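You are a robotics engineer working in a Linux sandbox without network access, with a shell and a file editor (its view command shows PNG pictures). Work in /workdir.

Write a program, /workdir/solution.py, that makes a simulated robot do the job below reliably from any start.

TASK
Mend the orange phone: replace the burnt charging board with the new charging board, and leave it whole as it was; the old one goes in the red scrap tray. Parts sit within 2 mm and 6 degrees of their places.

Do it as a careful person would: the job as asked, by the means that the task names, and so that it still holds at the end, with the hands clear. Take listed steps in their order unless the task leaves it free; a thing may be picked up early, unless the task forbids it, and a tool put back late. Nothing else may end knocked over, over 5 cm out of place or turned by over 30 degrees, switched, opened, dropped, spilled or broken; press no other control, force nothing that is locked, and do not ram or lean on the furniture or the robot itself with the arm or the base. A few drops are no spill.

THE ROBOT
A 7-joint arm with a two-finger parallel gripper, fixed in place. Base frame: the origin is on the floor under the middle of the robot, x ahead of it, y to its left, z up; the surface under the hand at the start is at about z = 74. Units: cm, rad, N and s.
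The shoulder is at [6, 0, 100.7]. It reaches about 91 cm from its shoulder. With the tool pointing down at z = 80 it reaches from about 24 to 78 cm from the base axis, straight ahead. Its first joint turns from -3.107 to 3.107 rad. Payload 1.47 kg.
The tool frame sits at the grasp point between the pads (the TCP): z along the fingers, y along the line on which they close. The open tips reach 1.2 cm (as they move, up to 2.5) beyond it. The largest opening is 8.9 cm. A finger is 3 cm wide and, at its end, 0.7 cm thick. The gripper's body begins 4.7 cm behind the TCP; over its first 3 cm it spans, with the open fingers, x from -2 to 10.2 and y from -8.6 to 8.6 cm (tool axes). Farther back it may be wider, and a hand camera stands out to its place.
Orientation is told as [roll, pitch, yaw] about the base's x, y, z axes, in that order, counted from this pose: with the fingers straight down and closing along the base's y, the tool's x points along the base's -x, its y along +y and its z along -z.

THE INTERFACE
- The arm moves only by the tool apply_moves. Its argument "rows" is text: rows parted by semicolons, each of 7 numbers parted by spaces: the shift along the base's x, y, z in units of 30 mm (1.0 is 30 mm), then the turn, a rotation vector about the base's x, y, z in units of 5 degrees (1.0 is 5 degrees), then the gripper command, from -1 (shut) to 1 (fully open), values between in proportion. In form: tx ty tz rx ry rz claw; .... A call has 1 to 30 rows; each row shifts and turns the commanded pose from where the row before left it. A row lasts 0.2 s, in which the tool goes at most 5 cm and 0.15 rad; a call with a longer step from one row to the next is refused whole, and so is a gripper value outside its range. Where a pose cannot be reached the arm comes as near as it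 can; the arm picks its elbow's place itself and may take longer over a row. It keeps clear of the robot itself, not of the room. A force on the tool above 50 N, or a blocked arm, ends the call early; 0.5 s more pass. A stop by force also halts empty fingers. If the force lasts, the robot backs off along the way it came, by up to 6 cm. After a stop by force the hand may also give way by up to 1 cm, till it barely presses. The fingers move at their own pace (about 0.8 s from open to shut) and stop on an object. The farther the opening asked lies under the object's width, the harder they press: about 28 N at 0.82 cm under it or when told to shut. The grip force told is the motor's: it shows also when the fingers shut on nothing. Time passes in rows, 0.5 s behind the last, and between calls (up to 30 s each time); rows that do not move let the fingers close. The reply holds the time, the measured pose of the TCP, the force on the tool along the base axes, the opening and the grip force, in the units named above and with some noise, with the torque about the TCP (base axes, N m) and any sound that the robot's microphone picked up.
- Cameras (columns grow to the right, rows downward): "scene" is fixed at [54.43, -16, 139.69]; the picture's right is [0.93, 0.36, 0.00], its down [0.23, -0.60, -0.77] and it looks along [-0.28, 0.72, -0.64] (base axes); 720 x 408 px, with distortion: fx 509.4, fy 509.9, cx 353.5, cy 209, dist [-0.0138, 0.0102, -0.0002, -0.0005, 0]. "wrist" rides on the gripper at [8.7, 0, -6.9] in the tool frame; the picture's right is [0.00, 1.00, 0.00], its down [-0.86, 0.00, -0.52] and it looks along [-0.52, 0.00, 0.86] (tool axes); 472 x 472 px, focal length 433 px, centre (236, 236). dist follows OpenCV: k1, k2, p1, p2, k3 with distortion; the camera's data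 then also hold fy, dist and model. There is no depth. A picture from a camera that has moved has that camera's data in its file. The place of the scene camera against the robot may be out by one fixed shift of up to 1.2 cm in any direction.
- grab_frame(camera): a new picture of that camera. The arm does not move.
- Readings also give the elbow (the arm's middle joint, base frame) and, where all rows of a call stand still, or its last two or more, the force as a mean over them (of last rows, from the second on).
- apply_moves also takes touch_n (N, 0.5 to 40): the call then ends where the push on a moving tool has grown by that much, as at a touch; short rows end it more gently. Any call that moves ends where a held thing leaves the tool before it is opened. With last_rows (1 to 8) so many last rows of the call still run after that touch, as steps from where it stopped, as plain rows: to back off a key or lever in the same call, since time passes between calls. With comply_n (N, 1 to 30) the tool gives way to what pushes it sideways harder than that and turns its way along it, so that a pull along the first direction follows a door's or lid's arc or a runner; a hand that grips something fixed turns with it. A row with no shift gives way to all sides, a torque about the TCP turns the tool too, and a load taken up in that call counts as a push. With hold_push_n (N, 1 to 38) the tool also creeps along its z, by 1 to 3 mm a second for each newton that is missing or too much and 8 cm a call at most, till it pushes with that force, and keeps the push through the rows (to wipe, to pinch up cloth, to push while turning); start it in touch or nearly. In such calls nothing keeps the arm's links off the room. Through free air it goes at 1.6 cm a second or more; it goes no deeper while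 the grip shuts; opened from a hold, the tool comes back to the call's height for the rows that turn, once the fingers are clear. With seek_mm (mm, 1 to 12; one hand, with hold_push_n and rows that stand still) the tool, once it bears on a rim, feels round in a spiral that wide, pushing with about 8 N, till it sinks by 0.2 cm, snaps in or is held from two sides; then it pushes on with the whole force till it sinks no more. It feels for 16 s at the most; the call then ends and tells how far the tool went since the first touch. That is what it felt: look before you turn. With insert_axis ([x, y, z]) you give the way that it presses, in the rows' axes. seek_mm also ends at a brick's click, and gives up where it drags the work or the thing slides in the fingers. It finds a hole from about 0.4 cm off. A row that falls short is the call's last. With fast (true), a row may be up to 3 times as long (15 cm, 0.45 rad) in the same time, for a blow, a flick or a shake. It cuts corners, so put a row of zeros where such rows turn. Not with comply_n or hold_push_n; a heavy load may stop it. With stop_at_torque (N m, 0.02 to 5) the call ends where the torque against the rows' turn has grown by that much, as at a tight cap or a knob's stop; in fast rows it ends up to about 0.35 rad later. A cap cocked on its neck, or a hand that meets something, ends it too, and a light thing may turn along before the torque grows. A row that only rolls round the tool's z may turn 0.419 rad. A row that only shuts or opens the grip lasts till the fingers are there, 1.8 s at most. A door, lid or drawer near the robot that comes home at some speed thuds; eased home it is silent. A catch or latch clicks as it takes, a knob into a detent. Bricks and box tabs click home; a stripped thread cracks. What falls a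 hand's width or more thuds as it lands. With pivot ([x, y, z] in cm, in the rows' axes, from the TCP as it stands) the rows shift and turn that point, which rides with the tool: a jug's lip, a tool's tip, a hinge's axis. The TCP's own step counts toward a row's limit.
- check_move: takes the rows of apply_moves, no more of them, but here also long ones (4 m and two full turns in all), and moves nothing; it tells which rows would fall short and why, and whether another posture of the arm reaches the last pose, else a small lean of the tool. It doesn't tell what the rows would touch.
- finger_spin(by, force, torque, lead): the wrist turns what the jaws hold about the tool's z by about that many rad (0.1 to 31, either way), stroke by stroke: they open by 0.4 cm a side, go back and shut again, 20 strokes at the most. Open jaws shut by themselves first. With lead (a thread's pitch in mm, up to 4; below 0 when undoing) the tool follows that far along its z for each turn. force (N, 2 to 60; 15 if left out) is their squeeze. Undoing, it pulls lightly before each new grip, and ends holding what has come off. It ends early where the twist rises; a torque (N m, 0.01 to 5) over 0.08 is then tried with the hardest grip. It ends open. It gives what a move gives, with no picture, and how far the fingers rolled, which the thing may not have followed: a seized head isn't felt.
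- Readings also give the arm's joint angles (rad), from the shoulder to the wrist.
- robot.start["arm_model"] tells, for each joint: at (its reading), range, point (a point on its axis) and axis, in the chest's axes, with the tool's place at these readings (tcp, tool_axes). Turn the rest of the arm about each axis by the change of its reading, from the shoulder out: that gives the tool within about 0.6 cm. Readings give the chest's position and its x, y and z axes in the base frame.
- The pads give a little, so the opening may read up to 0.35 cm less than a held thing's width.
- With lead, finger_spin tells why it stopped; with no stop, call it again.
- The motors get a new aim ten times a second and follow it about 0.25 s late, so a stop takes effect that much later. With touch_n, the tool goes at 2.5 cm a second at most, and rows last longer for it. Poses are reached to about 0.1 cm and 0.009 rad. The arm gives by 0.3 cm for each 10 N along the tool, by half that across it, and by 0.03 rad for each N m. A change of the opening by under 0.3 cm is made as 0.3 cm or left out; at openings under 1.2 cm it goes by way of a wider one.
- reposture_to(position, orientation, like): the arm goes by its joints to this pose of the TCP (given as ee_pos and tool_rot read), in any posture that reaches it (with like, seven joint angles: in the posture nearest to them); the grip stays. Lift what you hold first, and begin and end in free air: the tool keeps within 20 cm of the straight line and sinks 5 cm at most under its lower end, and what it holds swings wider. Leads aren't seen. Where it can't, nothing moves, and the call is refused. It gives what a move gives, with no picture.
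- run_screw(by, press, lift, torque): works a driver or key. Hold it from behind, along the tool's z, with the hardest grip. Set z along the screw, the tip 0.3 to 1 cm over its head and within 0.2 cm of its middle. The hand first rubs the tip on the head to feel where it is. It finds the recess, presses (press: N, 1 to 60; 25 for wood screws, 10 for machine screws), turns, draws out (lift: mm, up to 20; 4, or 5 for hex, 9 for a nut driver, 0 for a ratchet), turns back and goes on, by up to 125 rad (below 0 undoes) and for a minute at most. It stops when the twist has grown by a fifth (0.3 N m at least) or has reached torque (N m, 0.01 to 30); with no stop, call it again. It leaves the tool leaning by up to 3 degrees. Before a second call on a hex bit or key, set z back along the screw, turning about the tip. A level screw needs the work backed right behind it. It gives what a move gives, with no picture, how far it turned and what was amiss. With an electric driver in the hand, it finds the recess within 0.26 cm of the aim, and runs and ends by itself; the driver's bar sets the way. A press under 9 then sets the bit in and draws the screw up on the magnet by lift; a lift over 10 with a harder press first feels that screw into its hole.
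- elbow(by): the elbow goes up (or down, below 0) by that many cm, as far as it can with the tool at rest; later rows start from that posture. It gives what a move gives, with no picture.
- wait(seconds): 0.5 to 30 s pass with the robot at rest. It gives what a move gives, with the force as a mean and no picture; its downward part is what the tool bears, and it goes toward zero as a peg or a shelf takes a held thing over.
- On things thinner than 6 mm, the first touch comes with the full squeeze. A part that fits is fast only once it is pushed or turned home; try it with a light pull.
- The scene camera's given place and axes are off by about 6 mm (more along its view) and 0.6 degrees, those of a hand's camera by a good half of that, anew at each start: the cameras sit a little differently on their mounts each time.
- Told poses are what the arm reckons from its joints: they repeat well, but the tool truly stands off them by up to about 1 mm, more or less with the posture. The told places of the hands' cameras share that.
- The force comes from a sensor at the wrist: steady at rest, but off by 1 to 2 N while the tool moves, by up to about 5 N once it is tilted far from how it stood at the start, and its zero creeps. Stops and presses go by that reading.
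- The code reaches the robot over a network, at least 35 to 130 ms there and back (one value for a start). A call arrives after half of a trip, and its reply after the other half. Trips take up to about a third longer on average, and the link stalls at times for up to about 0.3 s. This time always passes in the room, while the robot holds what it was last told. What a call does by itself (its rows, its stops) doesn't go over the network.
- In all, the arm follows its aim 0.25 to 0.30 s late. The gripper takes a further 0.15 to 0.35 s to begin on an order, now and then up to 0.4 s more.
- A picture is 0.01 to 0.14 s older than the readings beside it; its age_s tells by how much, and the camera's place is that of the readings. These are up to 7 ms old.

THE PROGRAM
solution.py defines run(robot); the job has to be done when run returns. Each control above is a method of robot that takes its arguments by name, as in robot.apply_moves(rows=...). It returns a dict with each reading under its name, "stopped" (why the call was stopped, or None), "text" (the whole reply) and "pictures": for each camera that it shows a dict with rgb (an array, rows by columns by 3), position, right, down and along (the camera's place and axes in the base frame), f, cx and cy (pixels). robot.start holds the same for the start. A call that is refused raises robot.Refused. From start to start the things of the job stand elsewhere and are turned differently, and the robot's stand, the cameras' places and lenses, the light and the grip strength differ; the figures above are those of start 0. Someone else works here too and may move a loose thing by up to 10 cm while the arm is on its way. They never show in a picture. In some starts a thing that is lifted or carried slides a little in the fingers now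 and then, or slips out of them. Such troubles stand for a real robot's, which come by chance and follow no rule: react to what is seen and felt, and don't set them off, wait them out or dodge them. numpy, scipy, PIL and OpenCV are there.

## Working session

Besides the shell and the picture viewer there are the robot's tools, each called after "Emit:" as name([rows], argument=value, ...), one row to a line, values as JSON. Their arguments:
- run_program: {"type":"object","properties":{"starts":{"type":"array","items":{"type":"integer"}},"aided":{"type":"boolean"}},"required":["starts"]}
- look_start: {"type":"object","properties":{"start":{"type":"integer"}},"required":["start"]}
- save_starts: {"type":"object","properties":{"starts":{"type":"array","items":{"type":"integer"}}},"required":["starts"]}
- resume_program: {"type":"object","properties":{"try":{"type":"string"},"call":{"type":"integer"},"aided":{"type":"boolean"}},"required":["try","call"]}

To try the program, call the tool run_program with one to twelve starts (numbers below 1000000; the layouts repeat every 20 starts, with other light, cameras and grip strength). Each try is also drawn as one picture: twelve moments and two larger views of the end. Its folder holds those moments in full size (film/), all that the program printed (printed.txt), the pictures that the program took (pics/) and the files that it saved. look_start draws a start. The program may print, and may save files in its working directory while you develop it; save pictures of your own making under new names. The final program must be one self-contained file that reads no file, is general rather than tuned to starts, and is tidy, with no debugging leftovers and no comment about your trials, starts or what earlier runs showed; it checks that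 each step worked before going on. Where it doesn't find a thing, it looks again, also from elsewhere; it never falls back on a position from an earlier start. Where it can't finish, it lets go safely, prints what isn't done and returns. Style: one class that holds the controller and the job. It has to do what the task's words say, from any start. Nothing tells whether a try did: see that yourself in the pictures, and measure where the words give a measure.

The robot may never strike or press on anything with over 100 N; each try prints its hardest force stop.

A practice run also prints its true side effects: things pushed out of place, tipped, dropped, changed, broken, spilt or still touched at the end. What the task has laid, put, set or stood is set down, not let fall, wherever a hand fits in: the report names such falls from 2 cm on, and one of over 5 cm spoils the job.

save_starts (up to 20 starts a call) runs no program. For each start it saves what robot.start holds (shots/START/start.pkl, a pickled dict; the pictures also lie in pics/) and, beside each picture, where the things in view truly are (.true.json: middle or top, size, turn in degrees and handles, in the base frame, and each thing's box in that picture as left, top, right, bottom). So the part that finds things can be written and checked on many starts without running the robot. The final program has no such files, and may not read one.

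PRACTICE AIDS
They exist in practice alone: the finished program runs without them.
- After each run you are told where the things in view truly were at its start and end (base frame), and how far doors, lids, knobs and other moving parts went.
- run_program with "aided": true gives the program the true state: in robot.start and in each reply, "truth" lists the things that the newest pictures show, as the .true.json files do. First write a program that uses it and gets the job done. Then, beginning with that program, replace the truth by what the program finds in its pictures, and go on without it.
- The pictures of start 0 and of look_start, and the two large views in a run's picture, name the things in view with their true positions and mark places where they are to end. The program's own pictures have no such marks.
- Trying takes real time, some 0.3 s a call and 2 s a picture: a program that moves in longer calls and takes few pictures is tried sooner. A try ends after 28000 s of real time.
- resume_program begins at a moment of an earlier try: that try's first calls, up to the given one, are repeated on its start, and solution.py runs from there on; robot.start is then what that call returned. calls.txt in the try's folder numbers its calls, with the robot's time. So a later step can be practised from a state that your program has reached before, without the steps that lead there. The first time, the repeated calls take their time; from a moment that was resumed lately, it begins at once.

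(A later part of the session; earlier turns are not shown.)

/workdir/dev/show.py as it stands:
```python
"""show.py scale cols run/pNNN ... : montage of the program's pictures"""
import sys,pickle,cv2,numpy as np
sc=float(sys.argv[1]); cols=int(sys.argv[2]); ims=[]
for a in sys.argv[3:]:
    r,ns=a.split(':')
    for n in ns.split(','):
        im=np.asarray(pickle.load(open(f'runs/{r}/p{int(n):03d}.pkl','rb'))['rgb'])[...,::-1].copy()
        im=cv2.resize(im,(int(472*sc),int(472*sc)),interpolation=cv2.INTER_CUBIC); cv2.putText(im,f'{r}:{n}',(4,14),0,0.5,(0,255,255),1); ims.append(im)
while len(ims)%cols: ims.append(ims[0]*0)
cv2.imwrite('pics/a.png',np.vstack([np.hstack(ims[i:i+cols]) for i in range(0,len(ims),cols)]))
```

```bash
cd /workdir; sed -n 1,45p runs/028_start30/log.txt | cut -c1-170; echo; sed -n '/^302 /,/^322 /p' runs/028_start21/log.txt | cut -c1-170; python3 dev/show.py 1 4 028_start30:$(grep -E "PIC (survey|measure_jig|phone)" runs/028_start30/log.txt | head -8 | cut -d' ' -f1 | paste -sd,)
```

```text
        TRUE new charging board [35.4, 25.6, 75.3] 30.0 0 [75.1, 75.4]
        TRUE orange back cover [33.9, 39.6, 77.1] -45.0 0 [76.6, 77.6]
        TRUE red scrap tray [18.0, 61.9, 75.2] -42.0 0 [74.0, 76.5]
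        TRUE ribbed parts rest [38.4, 20.4, 74.5] -60.0 0 [74.0, 75.1]
        TRUE phone leaflet [49.8, 57.1, 87.3] -44.0 0 [74.0, 100.5]
1 t1 travel<survey<survey [21.14, 37.82, 105.06] tip 103.85 F [-0.1, 0.0, -0.2] w 8.88 ff 0.0 q7 -2.0  
2 t6 travel<survey<survey [33.46, 38.79, 105.04] tip 103.83 F [0.2, -0.2, 0.0] w 8.88 ff 0.1 q7 0.2  
3 t8 travel<survey<survey [34.94, 40.23, 95.98] tip 94.77 F [0.1, 0.2, 0.2] w 8.88 ff 0.1 q7 0.2  
4 PIC survey<survey
        TRUE inner frame [33.9, 39.6, 77.0] -45.0 0 [76.6, 77.5]
5 t14 travel<measure_jig<survey<survey [31.42, 36.75, 94.0] tip 92.79 F [0.1, 0.1, 0.0] w 8.88 ff 0.0 q7 -3.0  
6 PIC measure_jig<survey<survey
7 t20 travel<measure_jig<survey<survey [36.19, 36.14, 90.09] tip 88.88 F [0.2, 0.0, 0.3] w 8.88 ff 0.1 q7 0.8  
8 t23 travel<measure_jig<survey<survey [37.6, 35.94, 88.93] tip 87.72 F [0.2, -0.2, 0.0] w 8.88 ff 0.2 q7 1.9  
9 PIC measure_jig<survey<survey
10 t29 travel<measure_jig<survey<survey [30.69, 42.85, 88.9] tip 87.69 F [0.2, 0.0, 0.1] w 8.88 ff 0.0 q7 -1.5  
11 PIC measure_jig<survey<survey
12 t32 travel<measure_jig<survey<survey [36.37, 41.47, 85.95] tip 84.74 F [-0.2, -0.2, 0.0] w 8.88 ff 0.1 q7 -2.9  
13 PIC measure_jig<survey<survey
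14 t34 travel<feel_top<feel_top<measure_jig<survey [34.26, 39.36, 81.95] tip 79.54 F [-0.1, 0.0, 0.2] w 3.88 ff 0.0 q7 -2.8  
15 t35 feel_top<feel_top<measure_jig<survey<survey [34.27, 39.37, 80.72] tip 78.31 F [0.1, -0.3, 0.1] w 3.88 ff 0.0 q7 -2.8  
16 t38 feel_top<feel_top<measure_jig<survey<survey [34.28, 39.38, 80.05] tip 77.64 F [-0.1, -0.4, 0.3] w 3.88 ff 0.0 q7 -2.8  TOUCH
   FELT phone in its jig 0.01
   fit measure_jig<survey<survey phone in its jig: [33.96 39.59 74.01] yaw -135.0 tilt 0.0 q 0.83 [-0.167  -0.1883  0.4331 -0.0041 -0.002  -0.0038]
17 t39 travel<measure<locate<locate [34.3, 39.34, 82.02] tip 79.61 F [0.6, 0.2, -0.2] w 3.88 ff 0.1 q7 -2.8  
18 t41 travel<measure<locate<locate [34.06, 39.43, 85.17] tip 83.95 F [0.3, 0.0, -0.3] w 8.85 ff 0.2 q7 -1.9  
19 PIC measure<locate<locate
20 t43 travel<measure<locate<locate [34.0, 39.45, 85.18] tip 83.96 F [0.0, -0.3, 0.0] w 8.85 ff 0.1 q7 -2.9  
21 PIC measure<locate<locate
   fit best_of<recognise<measure<locate<locate back cover: [33.94 39.56 76.57] yaw -135.1 tilt 0.3 q 0.76 
   fit best_of<recognise<measure<locate<locate back cover: [33.95 39.56 76.57] yaw 44.9 tilt 0.4 q 0.96 
   fit measure<locate<locate back cover: [33.96 39.57 76.56] yaw 44.9 tilt 0.0 q 0.89 
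   LOCATED back cover rel [0.02 0.01 2.55] [33.96 39.57 76.56] yaw 44.9 tilt 0.0 err [ 0.06 -0.03  0.  ] dyaw -0.1 true tilt 0
22 t45 travel<free_spot [41.05, 32.39, 100.96] tip 99.74 F [-0.1, 0.2, -0.1] w 8.85 ff 0.1 q7 -3.0  
23 PIC free_spot
24 t51 travel<straddle<straddle [34.09, 39.36, 82.02] tip 80.30 F [0.2, -0.2, 0.0] w 7.45 ff 0.1 q7 0.4  
25 t52 descend<straddle<straddle [34.07, 39.38, 81.22] tip 79.50 F [0.4, -0.1, -0.1] w 7.45 ff 0.0 q7 0.4  
26 t55 descend<straddle<straddle [34.11, 39.41, 80.29] tip 78.57 F [0.1, -0.2, 0.0] w 7.45 ff 0.1 q7 0.4  
28 t57 descend<straddle<straddle [33.96, 39.5, 79.68] tip 77.96 F [0.0, -0.1, 0.2] w 7.45 ff 0.0 q7 0.4  
29 t59 descend<straddle<straddle [34.0, 39.52, 78.79] tip 77.07 F [0.1, -0.2, 0.4] w 7.45 ff 0.0 q7 0.5  
30 t61 set_fingers [33.93, 39.57, 78.86] tip 76.75 F [-1.7, 1.6, 1.1] w 5.92 ff 25.4 q7 0.5  
31 t63 lift<lift [34.04, 39.52, 80.86] tip 78.75 F [0.2, -0.1, -0.3] w 5.92 ff 26.0 q7 0.4 pop 
32 t68 travel<set_down<lay_aside<flip [44.03, 33.29, 80.86] tip 78.75 F [-0.3, 0.3, -0.1] w 5.92 ff 25.8 q7 -2.6  
33 t72 descend<set_down<lay_aside<flip [43.95, 33.24, 76.79] tip 74.68 F [0.1, -0.5, 0.0] w 5.92 ff 25.1 q7 -2.6  
34 t74 descend<set_down<lay_aside<flip [43.97, 33.29, 76.28] tip 74.17 F [0.0, 0.0, 0.9] w 5.92 ff 25.4 q7 -2.6  TOUCH

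302 PIC measure<locate<locate
   fit best_of<recognise<measure<locate<locate back cover: [46.95 8.89 75.80] yaw 7.0 tilt 36.5 q 0.98 
   fit best_of<recognise<measure<locate<locate back cover: [46.95 8.89 75.80] yaw -173.0 tilt 36.3 q 0.78 
   LOCATED back cover rel [-0.01  4.9   1.81] [46.95 8.89 75.80] yaw 7.0 tilt 36.5 err [0.01 0.   0.03] dyaw 0.0 true tilt 36
EVENT 302 TILTED back cover 36 [-0.   4.9  1.8]
EVENT 302 DRAG back cover 0.0
303 t456 travel<drag<drag [46.82, 9.44, 81.98] tip 79.48 F [0.4, -0.1, -0.2] w 1.3 ff 0.0 q7 0.1  
304 t458 descend<drag<drag [46.88, 9.47, 80.0] tip 77.50 F [-0.2, 0.2, 0.5] w 1.22 ff 0.1 q7 0.2  TOUCH
305 t464 drag<drag [46.66, 12.31, 77.89] tip 75.39 F [0.3, 0.0, 1.7] w 1.22 ff 0.1 q7 0.3  
306 t465 set_fingers<withdraw<drag<drag [46.66, 12.31, 77.88] tip 75.38 F [0.7, 0.2, 1.8] w 1.22 ff 0.1 q7 0.3  
307 t466 withdraw<drag<drag [46.58, 12.3, 81.94] tip 79.44 F [-0.1, 0.1, -0.1] w 1.3 ff 0.0 q7 0.2  
308 t468 travel<measure<locate<locate [47.04, 8.84, 84.39] tip 83.17 F [0.0, -0.1, -0.2] w 8.86 ff 0.1 q7 -0.9  
309 PIC measure<locate<locate
        TRUE orange back cover [46.9, 9.1, 76.2] -84.0 36 [74.0, 78.4]
310 t471 travel<measure<locate<locate [46.95, 8.83, 84.37] tip 83.15 F [0.0, -0.1, -0.2] w 8.86 ff 0.1 q7 0.1  
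311 PIC measure<locate<locate
   fit best_of<recognise<measure<locate<locate back cover: [46.94 8.84 75.81] yaw 6.4 tilt 36.5 q 0.98 
   fit best_of<recognise<measure<locate<locate back cover: [46.94 8.84 75.80] yaw -173.7 tilt 36.3 q 0.78 
   LOCATED back cover rel [-0.02  4.85  1.81] [46.94 8.84 75.81] yaw 6.4 tilt 36.5 err [-0.    0.06  0.04] dyaw 0.4 true tilt 36
EVENT 311 TILTED back cover 36 [-0.   4.8  1.8]
EVENT 311 DRAG back cover 1.6
312 t474 travel<drag<drag [46.81, 9.52, 81.91] tip 79.41 F [-0.1, 0.0, 0.0] w 1.22 ff 0.0 q7 1.7  
313 t476 descend<drag<drag [46.89, 9.53, 80.15] tip 77.65 F [0.2, -0.1, 0.4] w 1.22 ff 0.0 q7 1.7  TOUCH
314 t482 drag<drag [43.94, 9.3, 79.87] tip 77.37 F [2.8, 1.7, 4.1] w 1.3 ff 0.1 q7 1.7  
315 t483 set_fingers<withdraw<drag<drag [43.94, 9.3, 79.87] tip 77.37 F [2.8, 1.8, 4.1] w 1.3 ff 0.1 q7 1.7  
316 t484 withdraw<drag<drag [43.78, 9.32, 81.81] tip 79.31 F [0.1, 0.1, 0.0] w 1.22 ff 0.0 q7 1.7  
317 t488 travel<measure<locate<locate [46.77, 8.84, 84.23] tip 83.02 F [0.0, 0.2, -0.4] w 8.89 ff 0.1 q7 -0.9  
318 PIC measure<locate<locate
        TRUE orange back cover [46.4, 8.8, 76.2] -88.0 36 [74.0, 78.4]
EVENT 318 MOVED orange back cover ([46.9, 9.1, 76.2], -84.0, 36) -> ([46.4, 8.8, 76.2], -88.0, 36)
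319 t490 travel<measure<locate<locate [46.79, 8.85, 84.23] tip 83.02 F [-0.1, 0.2, 0.1] w 8.89 ff 0.1 q7 0.1  
320 PIC measure<locate<locate
   fit best_of<recognise<measure<locate<locate back cover: [46.47 8.44 75.76] yaw 2.6 tilt 36.4 q 0.99 
   fit best_of<recognise<measure<locate<locate back cover: [46.47 8.44 75.76] yaw -177.4 tilt 36.2 q 0.78 
   LOCATED back cover rel [-0.48  4.45  1.77] [46.47 8.44 75.76] yaw 2.6 tilt 36.4 err [ 0.06 -0.04 -0.  ] dyaw 0.6 true tilt 36
EVENT 320 TILTED back cover 36 [-0.5  4.5  1.8]
EVENT 320 DRAG back cover 0.0
321 t492 travel<drag<drag [46.34, 9.14, 81.83] tip 79.32 F [0.1, 0.0, -0.2] w 1.33 ff 0.0 q7 0.2  
322 t494 descend<drag<drag [46.38, 9.11, 79.96] tip 77.45 F [0.0, 0.0, 0.1] w 1.33 ff 0.1 q7 0.2  TOUCH
```

View /workdir/pics/a.png

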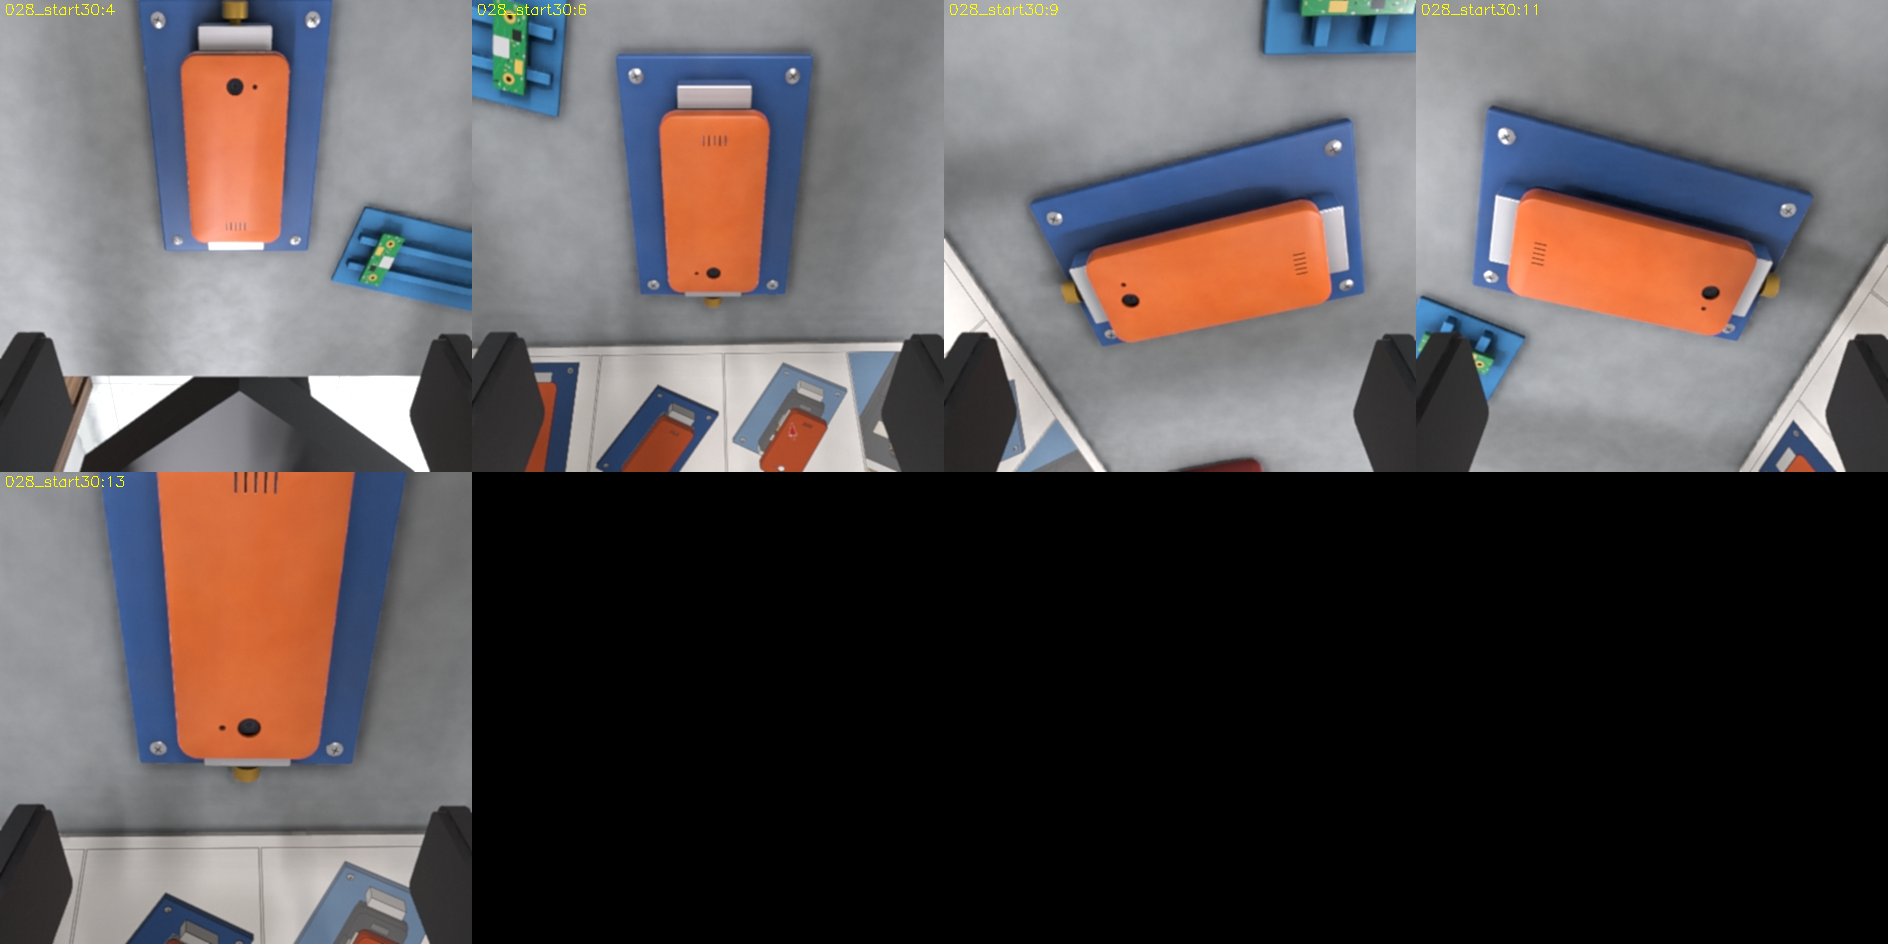

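```bash
cd /workdir && cat dev/vision.py
```

```text
"""Mends the orange phone: swaps its burnt charging board for the new one.

The phone is opened from the top down (back cover, inner frame with the battery in it,
loudspeaker, burnt board) and built up again in the leaflet's order. Things are found by
fitting their coloured edges to pictures. Units: cm, rad, N. A pose is a 4 x 4 matrix; a
thing's own frame has its origin in the middle of its underside, x towards the phone's top
end and z up.
"""
from collections import namedtuple
from contextlib import suppress

import cv2
import numpy as np
from scipy.spatial.transform import Rotation

# ---------------------------------------------------------------- geometry


def pose_of(x=0.0, y=0.0, z=0.0, rx=0.0, ry=0.0, rz=0.0):
    """The pose with this position and this rotation vector."""
    pose = np.eye(4)
    pose[:3, :3] = Rotation.from_rotvec([rx, ry, rz]).as_matrix()
    pose[:3, 3] = x, y, z
    return pose


def vector_of(pose):
    """The position and the rotation vector of a pose, as six numbers."""
    return np.r_[pose[:3, 3], Rotation.from_matrix(pose[:3, :3]).as_rotvec()]


def offset(origin, pose):
    """Where a pose lies as seen from another, as six numbers."""
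    return vector_of(np.linalg.inv(origin) @ pose)


def place(pose, points):
    """Points of a pose's own frame, told in the outer frame."""
    return np.asarray(points, float) @ pose[:3, :3].T + pose[:3, 3]


def yaw_of(pose):
    return np.arctan2(pose[1, 0], pose[0, 0])


def tilt_of(pose):
    return np.arccos(min(1.0, abs(pose[2, 2])))


def level(pose, z=None):
    """The pose without its tilt, and at height z if that is given."""
    return pose_of(pose[0, 3], pose[1, 3], pose[2, 3] if z is None else z, rz=yaw_of(pose))


def raised(pose, height):
    return pose_of(z=height) @ pose


def box(pose, xs, ys, zs):
    """The corners of a box in a pose's own frame, told in the outer frame."""
    return place(pose, [(x, y, z) for x in xs for y in ys for z in zs])


def wrap(angle):
    return (angle + np.pi) % (2 * np.pi) - np.pi


def tip_reach(opening):
    """How far the fingertips stand beyond the TCP; the fingers swing on 5.5 cm links."""
    return np.sqrt(5.5 ** 2 - (opening / 2 - 0.89) ** 2) - 2.99


# ---------------------------------------------------------------- what things look like

# A tint is the way in which the colour (r, g, b) changes from outside a shape to inside it.
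LIGHT = np.array([0.33, 0.33, 0.33])
ORANGE = np.array([0.8, -0.3, -0.5])
RED = np.array([1.0, -0.6, -0.4])
YELLOW = np.array([0.5, 0.3, -0.8])
GREEN = np.array([-0.6, 1.3, -0.7])
BLUE = np.array([-0.9, 0.0, 0.9])

Edges = namedtuple("Edges", "points normals walls tints")
Thing = namedtuple("Thing", "name length width height colour edges")
# The colour of a thing's face: a range of hues, in degrees from red, and a range of strengths.
Colour = namedtuple("Colour", "first_hue last_hue weakest strongest", defaults=(-180, 180, 0, np.inf))


def patch(tint, x, y, z, length, width, corner=0.0, wall=0.0, step=0.2):
    """Edge points round a level rectangle with round corners, and the wall below its rim."""
    points, normals = [], []
    half = np.array([length, width]) / 2 - corner
    for quarter in range(4):
        angle = quarter * np.pi / 2
        out = np.array([np.cos(angle), np.sin(angle)])
        along = np.array([-out[1], out[0]])
        depth, span = abs(out @ half), abs(along @ half)
        count = int(round(2 * span / step))
        for share in (np.arange(count) + 0.5) / max(count, 1):
            points.append(out * (depth + corner) + along * span * (2 * share - 1))
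            normals.append(out)
        count = max(2, int(round(corner * np.pi / 2 / step))) if corner else 0
        for share in (np.arange(count) + 0.5) / max(count, 1):
            normal = out * np.cos(share * np.pi / 2) + along * np.sin(share * np.pi / 2)
            points.append(out * depth + along * span + corner * normal)
            normals.append(normal)
    count = len(points)
    return Edges(np.c_[np.array(points) + (x, y), np.full(count, z)], np.c_[normals, np.zeros(count)],
                 np.full(count, wall), np.tile(tint, (count, 1)))


def disc(tint, x, y, z, diameter, step=0.15):
    return patch(tint, x, y, z, diameter, diameter, corner=diameter / 2, step=step)


def thing(name, size, colour, *shapes):
    return Thing(name, *size, colour, Edges(*(np.concatenate(field) for field in zip(*shapes))))


def underside(item, pose):
    """The corners of a thing's underside."""
    return box(pose, (-item.length / 2, item.length / 2), (-item.width / 2, item.width / 2), [0])


PIN_Y = (-1.6, 1.6)
COVER = thing(
    "back cover", (11.9, 5.9, 1.08), Colour(10, 28, 0.3),
    patch(ORANGE, 0, 0, 1.01, 11.86, 5.87, corner=0.84, wall=0.98, step=0.35),
    disc(-ORANGE, 4.3, 0, 1.08, 0.95), disc(-ORANGE, 4.3, -1.1, 1.08, 0.26))
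PHONE = thing(
    "phone in its jig", (16.8, 10.8, 3.63), Colour(),
    COVER.edges._replace(points=COVER.edges.points + (0, 0, 2.55)),
    patch(BLUE, 0, 0, 0.75, 16.9, 10.92, corner=0.1, wall=0.36, step=0.6),
    *(disc(-BLUE, x, y, 0.9, 0.82) for x in (-7.4, 7.4) for y in (-4.4, 4.4)))
FRAME = thing(
    "inner frame", (11.6, 5.6, 0.93), Colour(),
    patch(-LIGHT, 0, 0, 0.85, 11.54, 5.55, corner=0.7, wall=0.84, step=0.6),
    *(patch(LIGHT, 2.82, y, 0.885, 1.22, 1.32, step=0.25) for y in (-1.51, 1.51)),
    patch(LIGHT, -0.8, 0, 0.87, 4.75, 4.15, step=0.5), patch(YELLOW, 0.96, 0, 0.87, 1.09, 4.0, step=0.3))
SPEAKER_BACK = thing(
    "loudspeaker", (1.6, 4.2, 0.36), Colour(strongest=0.175),
    patch(-LIGHT, 0, 0, 0.31, 1.61, 4.22, wall=0.27, step=0.25),
    *(disc(-LIGHT, 0, y, 0.35, 0.38, step=0.1) for y in PIN_Y))
SPEAKER = thing(
    "loudspeaker", (1.6, 4.2, 0.36), Colour(), SPEAKER_BACK.edges, patch(LIGHT, 0, 0, 0.35, 1.22, 1.82, step=0.1))
BOARD_HOLES = [disc(-LIGHT, 0, y, 0.29, 0.3) for y in PIN_Y]
BOARD_GOLD = [patch(YELLOW + LIGHT, 0.53, -0.82, 0.29, 0.41, 0.74, step=0.15),
              *(disc(YELLOW + LIGHT, 0, y, 0.29, 0.59) for y in PIN_Y)]
BOARD_BACK = thing(
    "new charging board", (1.7, 4.6, 0.32), Colour(80, 170, 0.1),
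    patch(GREEN, 0, 0, 0.29, 1.65, 4.59, wall=0.3, step=0.25), *BOARD_HOLES)
BOARD = thing(
    "new charging board", (1.7, 4.6, 0.32), BOARD_BACK.colour, BOARD_BACK.edges, *BOARD_GOLD,
    patch(LIGHT, -0.43, 0, 0.29, 0.86, 1.01, step=0.15), patch(-GREEN, 0.38, 0.78, 0.29, 0.5, 0.56))
BURNT_BACK = thing(
    "burnt charging board", (1.7, 4.6, 0.32), Colour(15, 70, 0.15),
    patch(0.6 * GREEN - LIGHT, 0, 0, 0.29, 1.67, 4.6, wall=0.3, step=0.25), *BOARD_HOLES)
BURNT = thing(
    "burnt charging board", (1.7, 4.6, 0.32), Colour(15, 70, 0.1), BURNT_BACK.edges, *BOARD_GOLD,
    patch(-YELLOW - LIGHT, -0.2, 0.1, 0.29, 1.2, 1.9, corner=0.6, step=0.3))
# The small parts as they look when they lie upside down.
BACKS = {back.name: back for back in (SPEAKER_BACK, BOARD_BACK, BURNT_BACK)}
TRAY = thing(
    "scrap tray", (8.0, 11.0, 2.5), Colour(-15, 10, 0.2),
    patch(RED, 0, 0, 2.41, 7.97, 11.0, corner=0.8, wall=2.18, step=0.4))

# ---------------------------------------------------------------- pictures

View = namedtuple("View", "image pose focal centre dist clear")
# The quality of a fit is the share of the edge points in sight that lie on an edge of the picture.
Fit = namedtuple("Fit", "pose quality")
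GOOD = 0.5

FLAT = (1, 1, 0.02, 0, 0, 0.2)
LOOSE = (1, 1, 1, 0.3, 0.3, 0.2)
MOUNT_SLACK = (0.5, 0.5, 0.5, 0.01, 0.01, 0.01)
FAR_REACHES = (24, 16, 10, 6, 4, 2, 2)


def view_of(picture):
    """A picture with its camera's pose and lens; 'clear' marks the pixels that may be used."""
    pose = np.eye(4)
    pose[:3, :3] = Rotation.from_matrix(np.c_[picture["right"], picture["down"], picture["along"]]).as_matrix()
    pose[:3, 3] = picture["position"]
    image = cv2.GaussianBlur(np.asarray(picture["rgb"], np.float32), (0, 0), 0.7)
    return View(image, pose, np.array([picture["f"], picture.get("fy", picture["f"])]),
                np.array([picture["cx"], picture["cy"]]) - 0.5, np.array(picture.get("dist", np.zeros(5))),
                np.ones(image.shape[:2], np.float32))


def project(view, points):
    """The pixels at which points of the base frame show."""
    local = (points - view.pose[:3, 3]) @ view.pose[:3, :3]
    flat = local[..., :2] / np.maximum(local[..., 2:], 0.1)
    radius = np.minimum((flat ** 2).sum(-1, keepdims=True), 1.0)
    return flat * (1 + view.dist[0] * radius + view.dist[1] * radius ** 2) * view.focal + view.centre


def sample(image, pixels, border=cv2.BORDER_CONSTANT):
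    return cv2.remap(image, np.clip(pixels, -1e4, 1e4).astype(np.float32), None, cv2.INTER_LINEAR, borderMode=border)


def top_view(view, pose, half_length, half_width, cell):
    """The picture laid onto a pose's x-y plane (columns along x, rows along y), and its usable part."""
    x, y = np.meshgrid(np.arange(-half_length, half_length, cell), np.arange(-half_width, half_width, cell))
    pixels = project(view, place(pose, np.dstack([x, y, np.zeros_like(x)])))
    pixel_size = np.linalg.norm(view.pose[:3, 3] - pose[:3, 3]) / view.focal[0]
    image = cv2.GaussianBlur(view.image, (0, 0), max(0.3, 0.4 * cell / pixel_size))
    return sample(image, pixels, cv2.BORDER_REPLICATE), sample(view.clear, pixels) > 0.99


def blobs(view, tint, height, count=6):
    """The middles of the picture's largest patches of a tint, as points at a height."""
    share = view.image @ tint / (view.image.mean(2) + 20)
    _, _, stats, centres = cv2.connectedComponentsWithStats(((share > 0.45) * view.clear).astype(np.uint8))
    largest = 1 + np.argsort(-stats[1:, cv2.CC_STAT_AREA])[:count]
    rays = np.c_[(centres[largest] - view.centre) / view.focal, np.ones(len(largest))] @ view.pose[:3, :3].T
    return [view.pose[:3, 3] + ray * (height - view.pose[2, 3]) / ray[2] for ray in rays if ray[2] < -0.1]


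def candidates(item, view, spot, radius, count=6):
    """Level poses near a spot (x, y and the height it lies on) whose edges suit the picture best."""
    size = max(item.length, item.width)
    cell = size / 45
    plane = pose_of(spot[0], spot[1], spot[2] + item.height)
    half = radius + size / 2
    image, clear = top_view(view, plane, half, half, cell)
    image = cv2.GaussianBlur(image, (0, 0), 0.8)
    brightness = image.mean(2) + 20
    tints, tint_of = np.unique(item.edges.tints, axis=0, return_inverse=True)
    margin = int(0.6 * size / cell) + 2
    fields = []
    for tint in tints:
        signal = (image @ tint).astype(np.float32)
        slope = np.dstack([cv2.Sobel(signal, -1, 1, 0), cv2.Sobel(signal, -1, 0, 1)]) / (-8 * brightness[..., None])
        slope *= (clear / (np.linalg.norm(slope, axis=2) + 0.03))[..., None]
        fields.append(np.pad(slope.astype(np.float32), ((margin, margin), (margin, margin), (0, 0))))
    eye = view.pose[:3, 3] - spot
    rows, columns = clear.shape
    scores = []
    yaws = np.radians(np.arange(0, 360, 5))
    for yaw in yaws:
        turn = pose_of(rz=yaw)
        points, normals = place(turn, item.edges.points), place(turn, item.edges.normals)
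        points[:, 2] -= item.edges.walls * (((eye - points) * normals).sum(1) > 0)
        rays = eye - points
        cells = (points + rays * (item.height - points[:, 2:]) / rays[:, 2:])[:, :2] / cell
        cells = np.clip(np.round(cells).astype(int) + margin, 0, 2 * margin)
        score = np.zeros((rows, columns), np.float32)
        for (column, row), normal, index in zip(cells, normals.astype(np.float32), tint_of.ravel()):
            window = fields[index][row:row + rows, column:column + columns]
            score += window[..., 0] * normal[0] + window[..., 1] * normal[1]
        scores.append(score)
    scores = np.array(scores)
    found = []
    for _ in range(count):
        turn, row, column = np.unravel_index(np.argmax(scores), scores.shape)
        found.append(pose_of(spot[0] - half + column * cell, spot[1] - half + row * cell, spot[2], rz=yaws[turn]))
        near = (turn + np.arange(-5, 6)) % len(yaws)
        scores[near, max(row - 10, 0):row + 11, max(column - 10, 0):column + 11] = -np.inf
    return found


def match_edges(item, view, pose, reach):
    """Looks for each edge point across its edge, up to reach pixels away.

    Gives the points (in the thing's frame), the pixels found, the edge normals in the picture,
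    which points were found, and which are in sight at all.
    """
    edges = item.edges
    eye = place(np.linalg.inv(pose), view.pose[:3, 3])
    facing = ((eye - edges.points) * edges.normals).sum(1) > 0
    points = edges.points - np.outer(edges.walls * facing, [0, 0, 1])
    pixels = project(view, place(pose, points))
    along = project(view, place(pose, points + 0.01 * np.cross([0, 0, 1], edges.normals))) - pixels
    along /= np.linalg.norm(along, axis=1, keepdims=True) + 1e-9
    across = along[:, ::-1] * (1, -1)
    outward = project(view, place(pose, points + 0.01 * edges.normals)) - pixels
    across *= np.sign((across * outward).sum(1, keepdims=True))
    steps = np.arange(-reach - 1.5, reach + 1.6, 0.5)
    line = pixels[:, None] + steps[None, :, None] * across[:, None]
    colours = sum(sample(view.image, line + side * along[:, None], cv2.BORDER_REPLICATE) for side in (-1, 0, 1)) / 3
    signal = (colours * edges.tints[:, None]).sum(2)
    slope = (signal[:, :-4] - signal[:, 4:]) / (colours.mean((1, 2))[:, None] + 20)
    steps = steps[2:-2]
    peaks = (slope[:, 1:-1] >= slope[:, :-2]) & (slope[:, 1:-1] >= slope[:, 2:])
    best = 1 + np.argmax(peaks * slope[:, 1:-1] * (1 - 0.6 * (steps[1:-1] / reach) ** 2), axis=1)
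    index = np.arange(len(points))
    before, strength, after = slope[index, best - 1], slope[index, best], slope[index, best + 1]
    shift = steps[best] + 0.25 * np.clip((before - after) / np.minimum(before - 2 * strength + after, -1e-6), -1, 1)
    in_sight = sample(view.clear, pixels[None])[0] > 0.99
    found = in_sight & peaks[index, best - 1] & (strength > 0.06)
    return points, pixels + shift[:, None] * across, across, found, in_sight


def fit(item, views, guess, slack, mount_slack=None, reaches=(8, 5, 3, 2, 2)):
    """Refines a thing's pose in one or more views.

    slack tells how far it may lie from the guess (three shifts and three turns in its own
    frame). With mount_slack the camera's error on its mount is fitted too, and returned.
    In the last rounds each of several views may shift by a few pixels, for the errors of
    the arm's readings.
    """
    spread = np.r_[slack, mount_slack or np.zeros(6), np.zeros(2 * len(views))]
    state = np.zeros(len(spread))

    def scene(values):
        mount = pose_of(*values[6:12])
        return guess @ pose_of(*values[:6]), [view._replace(pose=view.pose @ mount, centre=view.centre + shift)
                                              for view, shift in zip(views, values[12:].reshape(-1, 2))]

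    def misses(values, matches):
        pose, seen = scene(values)
        return np.concatenate([((project(view, place(pose, points)) - pixels) * across).sum(1)
                               for view, (points, pixels, across, _, _) in zip(seen, matches)])

    for reach in reaches:
        if reach <= 4 and len(views) > 1:
            spread[12:] = 2
        free = np.flatnonzero(spread)
        pose, seen = scene(state)
        matches = [match_edges(item, view, pose, reach) for view in seen]
        found, in_sight = (np.concatenate([match[k] for match in matches]) for k in (3, 4))
        miss = misses(state, matches)
        slopes = np.array([(misses(state + nudge, matches) - miss) / 1e-4 for nudge in 1e-4 * np.eye(len(state))[free]]).T
        change = np.zeros(len(free))
        for _ in range(5):
            weights = found / (1 + ((miss + slopes @ change) / (0.3 * reach)) ** 2)
            prior = 4.0 / spread[free] ** 2
            change = -np.linalg.solve(slopes.T * weights @ slopes + np.diag(prior),
                                      slopes.T * weights @ miss + prior * state[free])
        state[free] += change
        miss = miss + slopes @ change
    distance = np.mean([np.linalg.norm(view.pose[:3, 3] - guess[:3, 3]) for view in views])
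    tolerance = np.clip(0.01 * min(item.length, item.width) * views[0].focal[0] / distance, 1.0, 1.8)
    quality = (found & (np.abs(miss) < tolerance)).sum() / max(in_sight.sum(), 0.35 * len(in_sight))
    result = Fit(scene(state)[0], quality)
    return result if mount_slack is None else (result, pose_of(*state[6:12]))


def best_of(fits):
    return max(fits, key=lambda found: found.quality, default=Fit(None, 0.0))


def face_colour(item, view, pose):
    """The colour where a thing's face would be, as a complex number: its angle is the hue, its size the strength."""
    image, clear = top_view(view, raised(pose, item.height), 0.4 * item.length, 0.45 * item.width, item.length / 30)
    if not clear.any():
        return 0j
    red, green, blue = image[clear].T
    colour = complex(np.median(2 * red - green - blue), np.sqrt(3) * np.median(green - blue))
    return colour / (np.median(red + green + blue) + 1)


def has_colour(item, views, pose):
    """Tells whether a thing's own colour shows at a pose. The view with the least glare counts."""
    colour = max((face_colour(item, view, pose) for view in views), key=abs)
    first_hue, last_hue, weakest, strongest = item.colour
    return first_hue <= np.angle(colour, deg=True) <= last_hue and weakest <= abs(colour) <= strongest


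def search(item, view, spots, radius, slack):
    """The fits of a thing near some spots, the best first and one for each place."""
    fits = [fit(item, [view], guess, slack) for spot in spots for guess in candidates(item, view, spot, radius)]
    distinct = []
    for found in sorted(fits, key=lambda found: -found.quality):
        pixel = project(view, found.pose[:3, 3])
        apart = all(np.linalg.norm(pixel - project(view, other.pose[:3, 3])) > 15 for other in distinct)
        if apart and has_colour(item, [view], found.pose):
            distinct.append(found)
    return distinct


def recognise(item, views, guess):
    """The side of a thing that shows near a guess (the thing itself or its back) and its pose, or None."""
    side, reaches = item, FAR_REACHES[1:]
    found = best_of(fit(item, views, guess @ pose_of(rz=yaw), LOOSE, reaches=reaches) for yaw in (0, np.pi))
    if item.name in BACKS:
        plain = fit(BACKS[item.name], views, guess, LOOSE, reaches=reaches)
        if plain.quality > max(0.65, found.quality / 0.7):
            side, found = BACKS[item.name], plain
    return (side, found.pose) if found.quality >= GOOD and has_colour(side, views, found.pose) else None


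def clutter(view, plane, half, cell):
    """A map of a square of the table: 1 where it can't be seen or something lies on it, else 0."""
    image, clear = top_view(view, plane, half, half, cell)
    colour = np.log(image + 10)
    shade = colour.mean(2)
    hue = colour - shade[..., None]
    coloured = np.linalg.norm(hue - np.median(hue[clear], axis=0), axis=2) > 0.25
    edged = np.hypot(*np.gradient(cv2.GaussianBlur(shade, (0, 0), 0.7))) > 0.09
    return (~clear | coloured | edged).astype(np.uint8)


def without_fingers(view, hand, opening):
    """The view without the pixels that the fingers cover."""
    tip = -tip_reach(opening)
    clear = view.clear.copy()
    for side in (-1, 1):
        for thickness, end in ((0.85, tip - 0.05), (1.6, tip + 1.8)):
            corners = box(hand, (-1.6, 1.6), side * (opening / 2 + np.array([-0.08, thickness])), (end, tip + 6))
            cv2.fillConvexPoly(clear, cv2.convexHull(project(view, corners).astype(np.int32)), 0)
    return view._replace(clear=clear)
```

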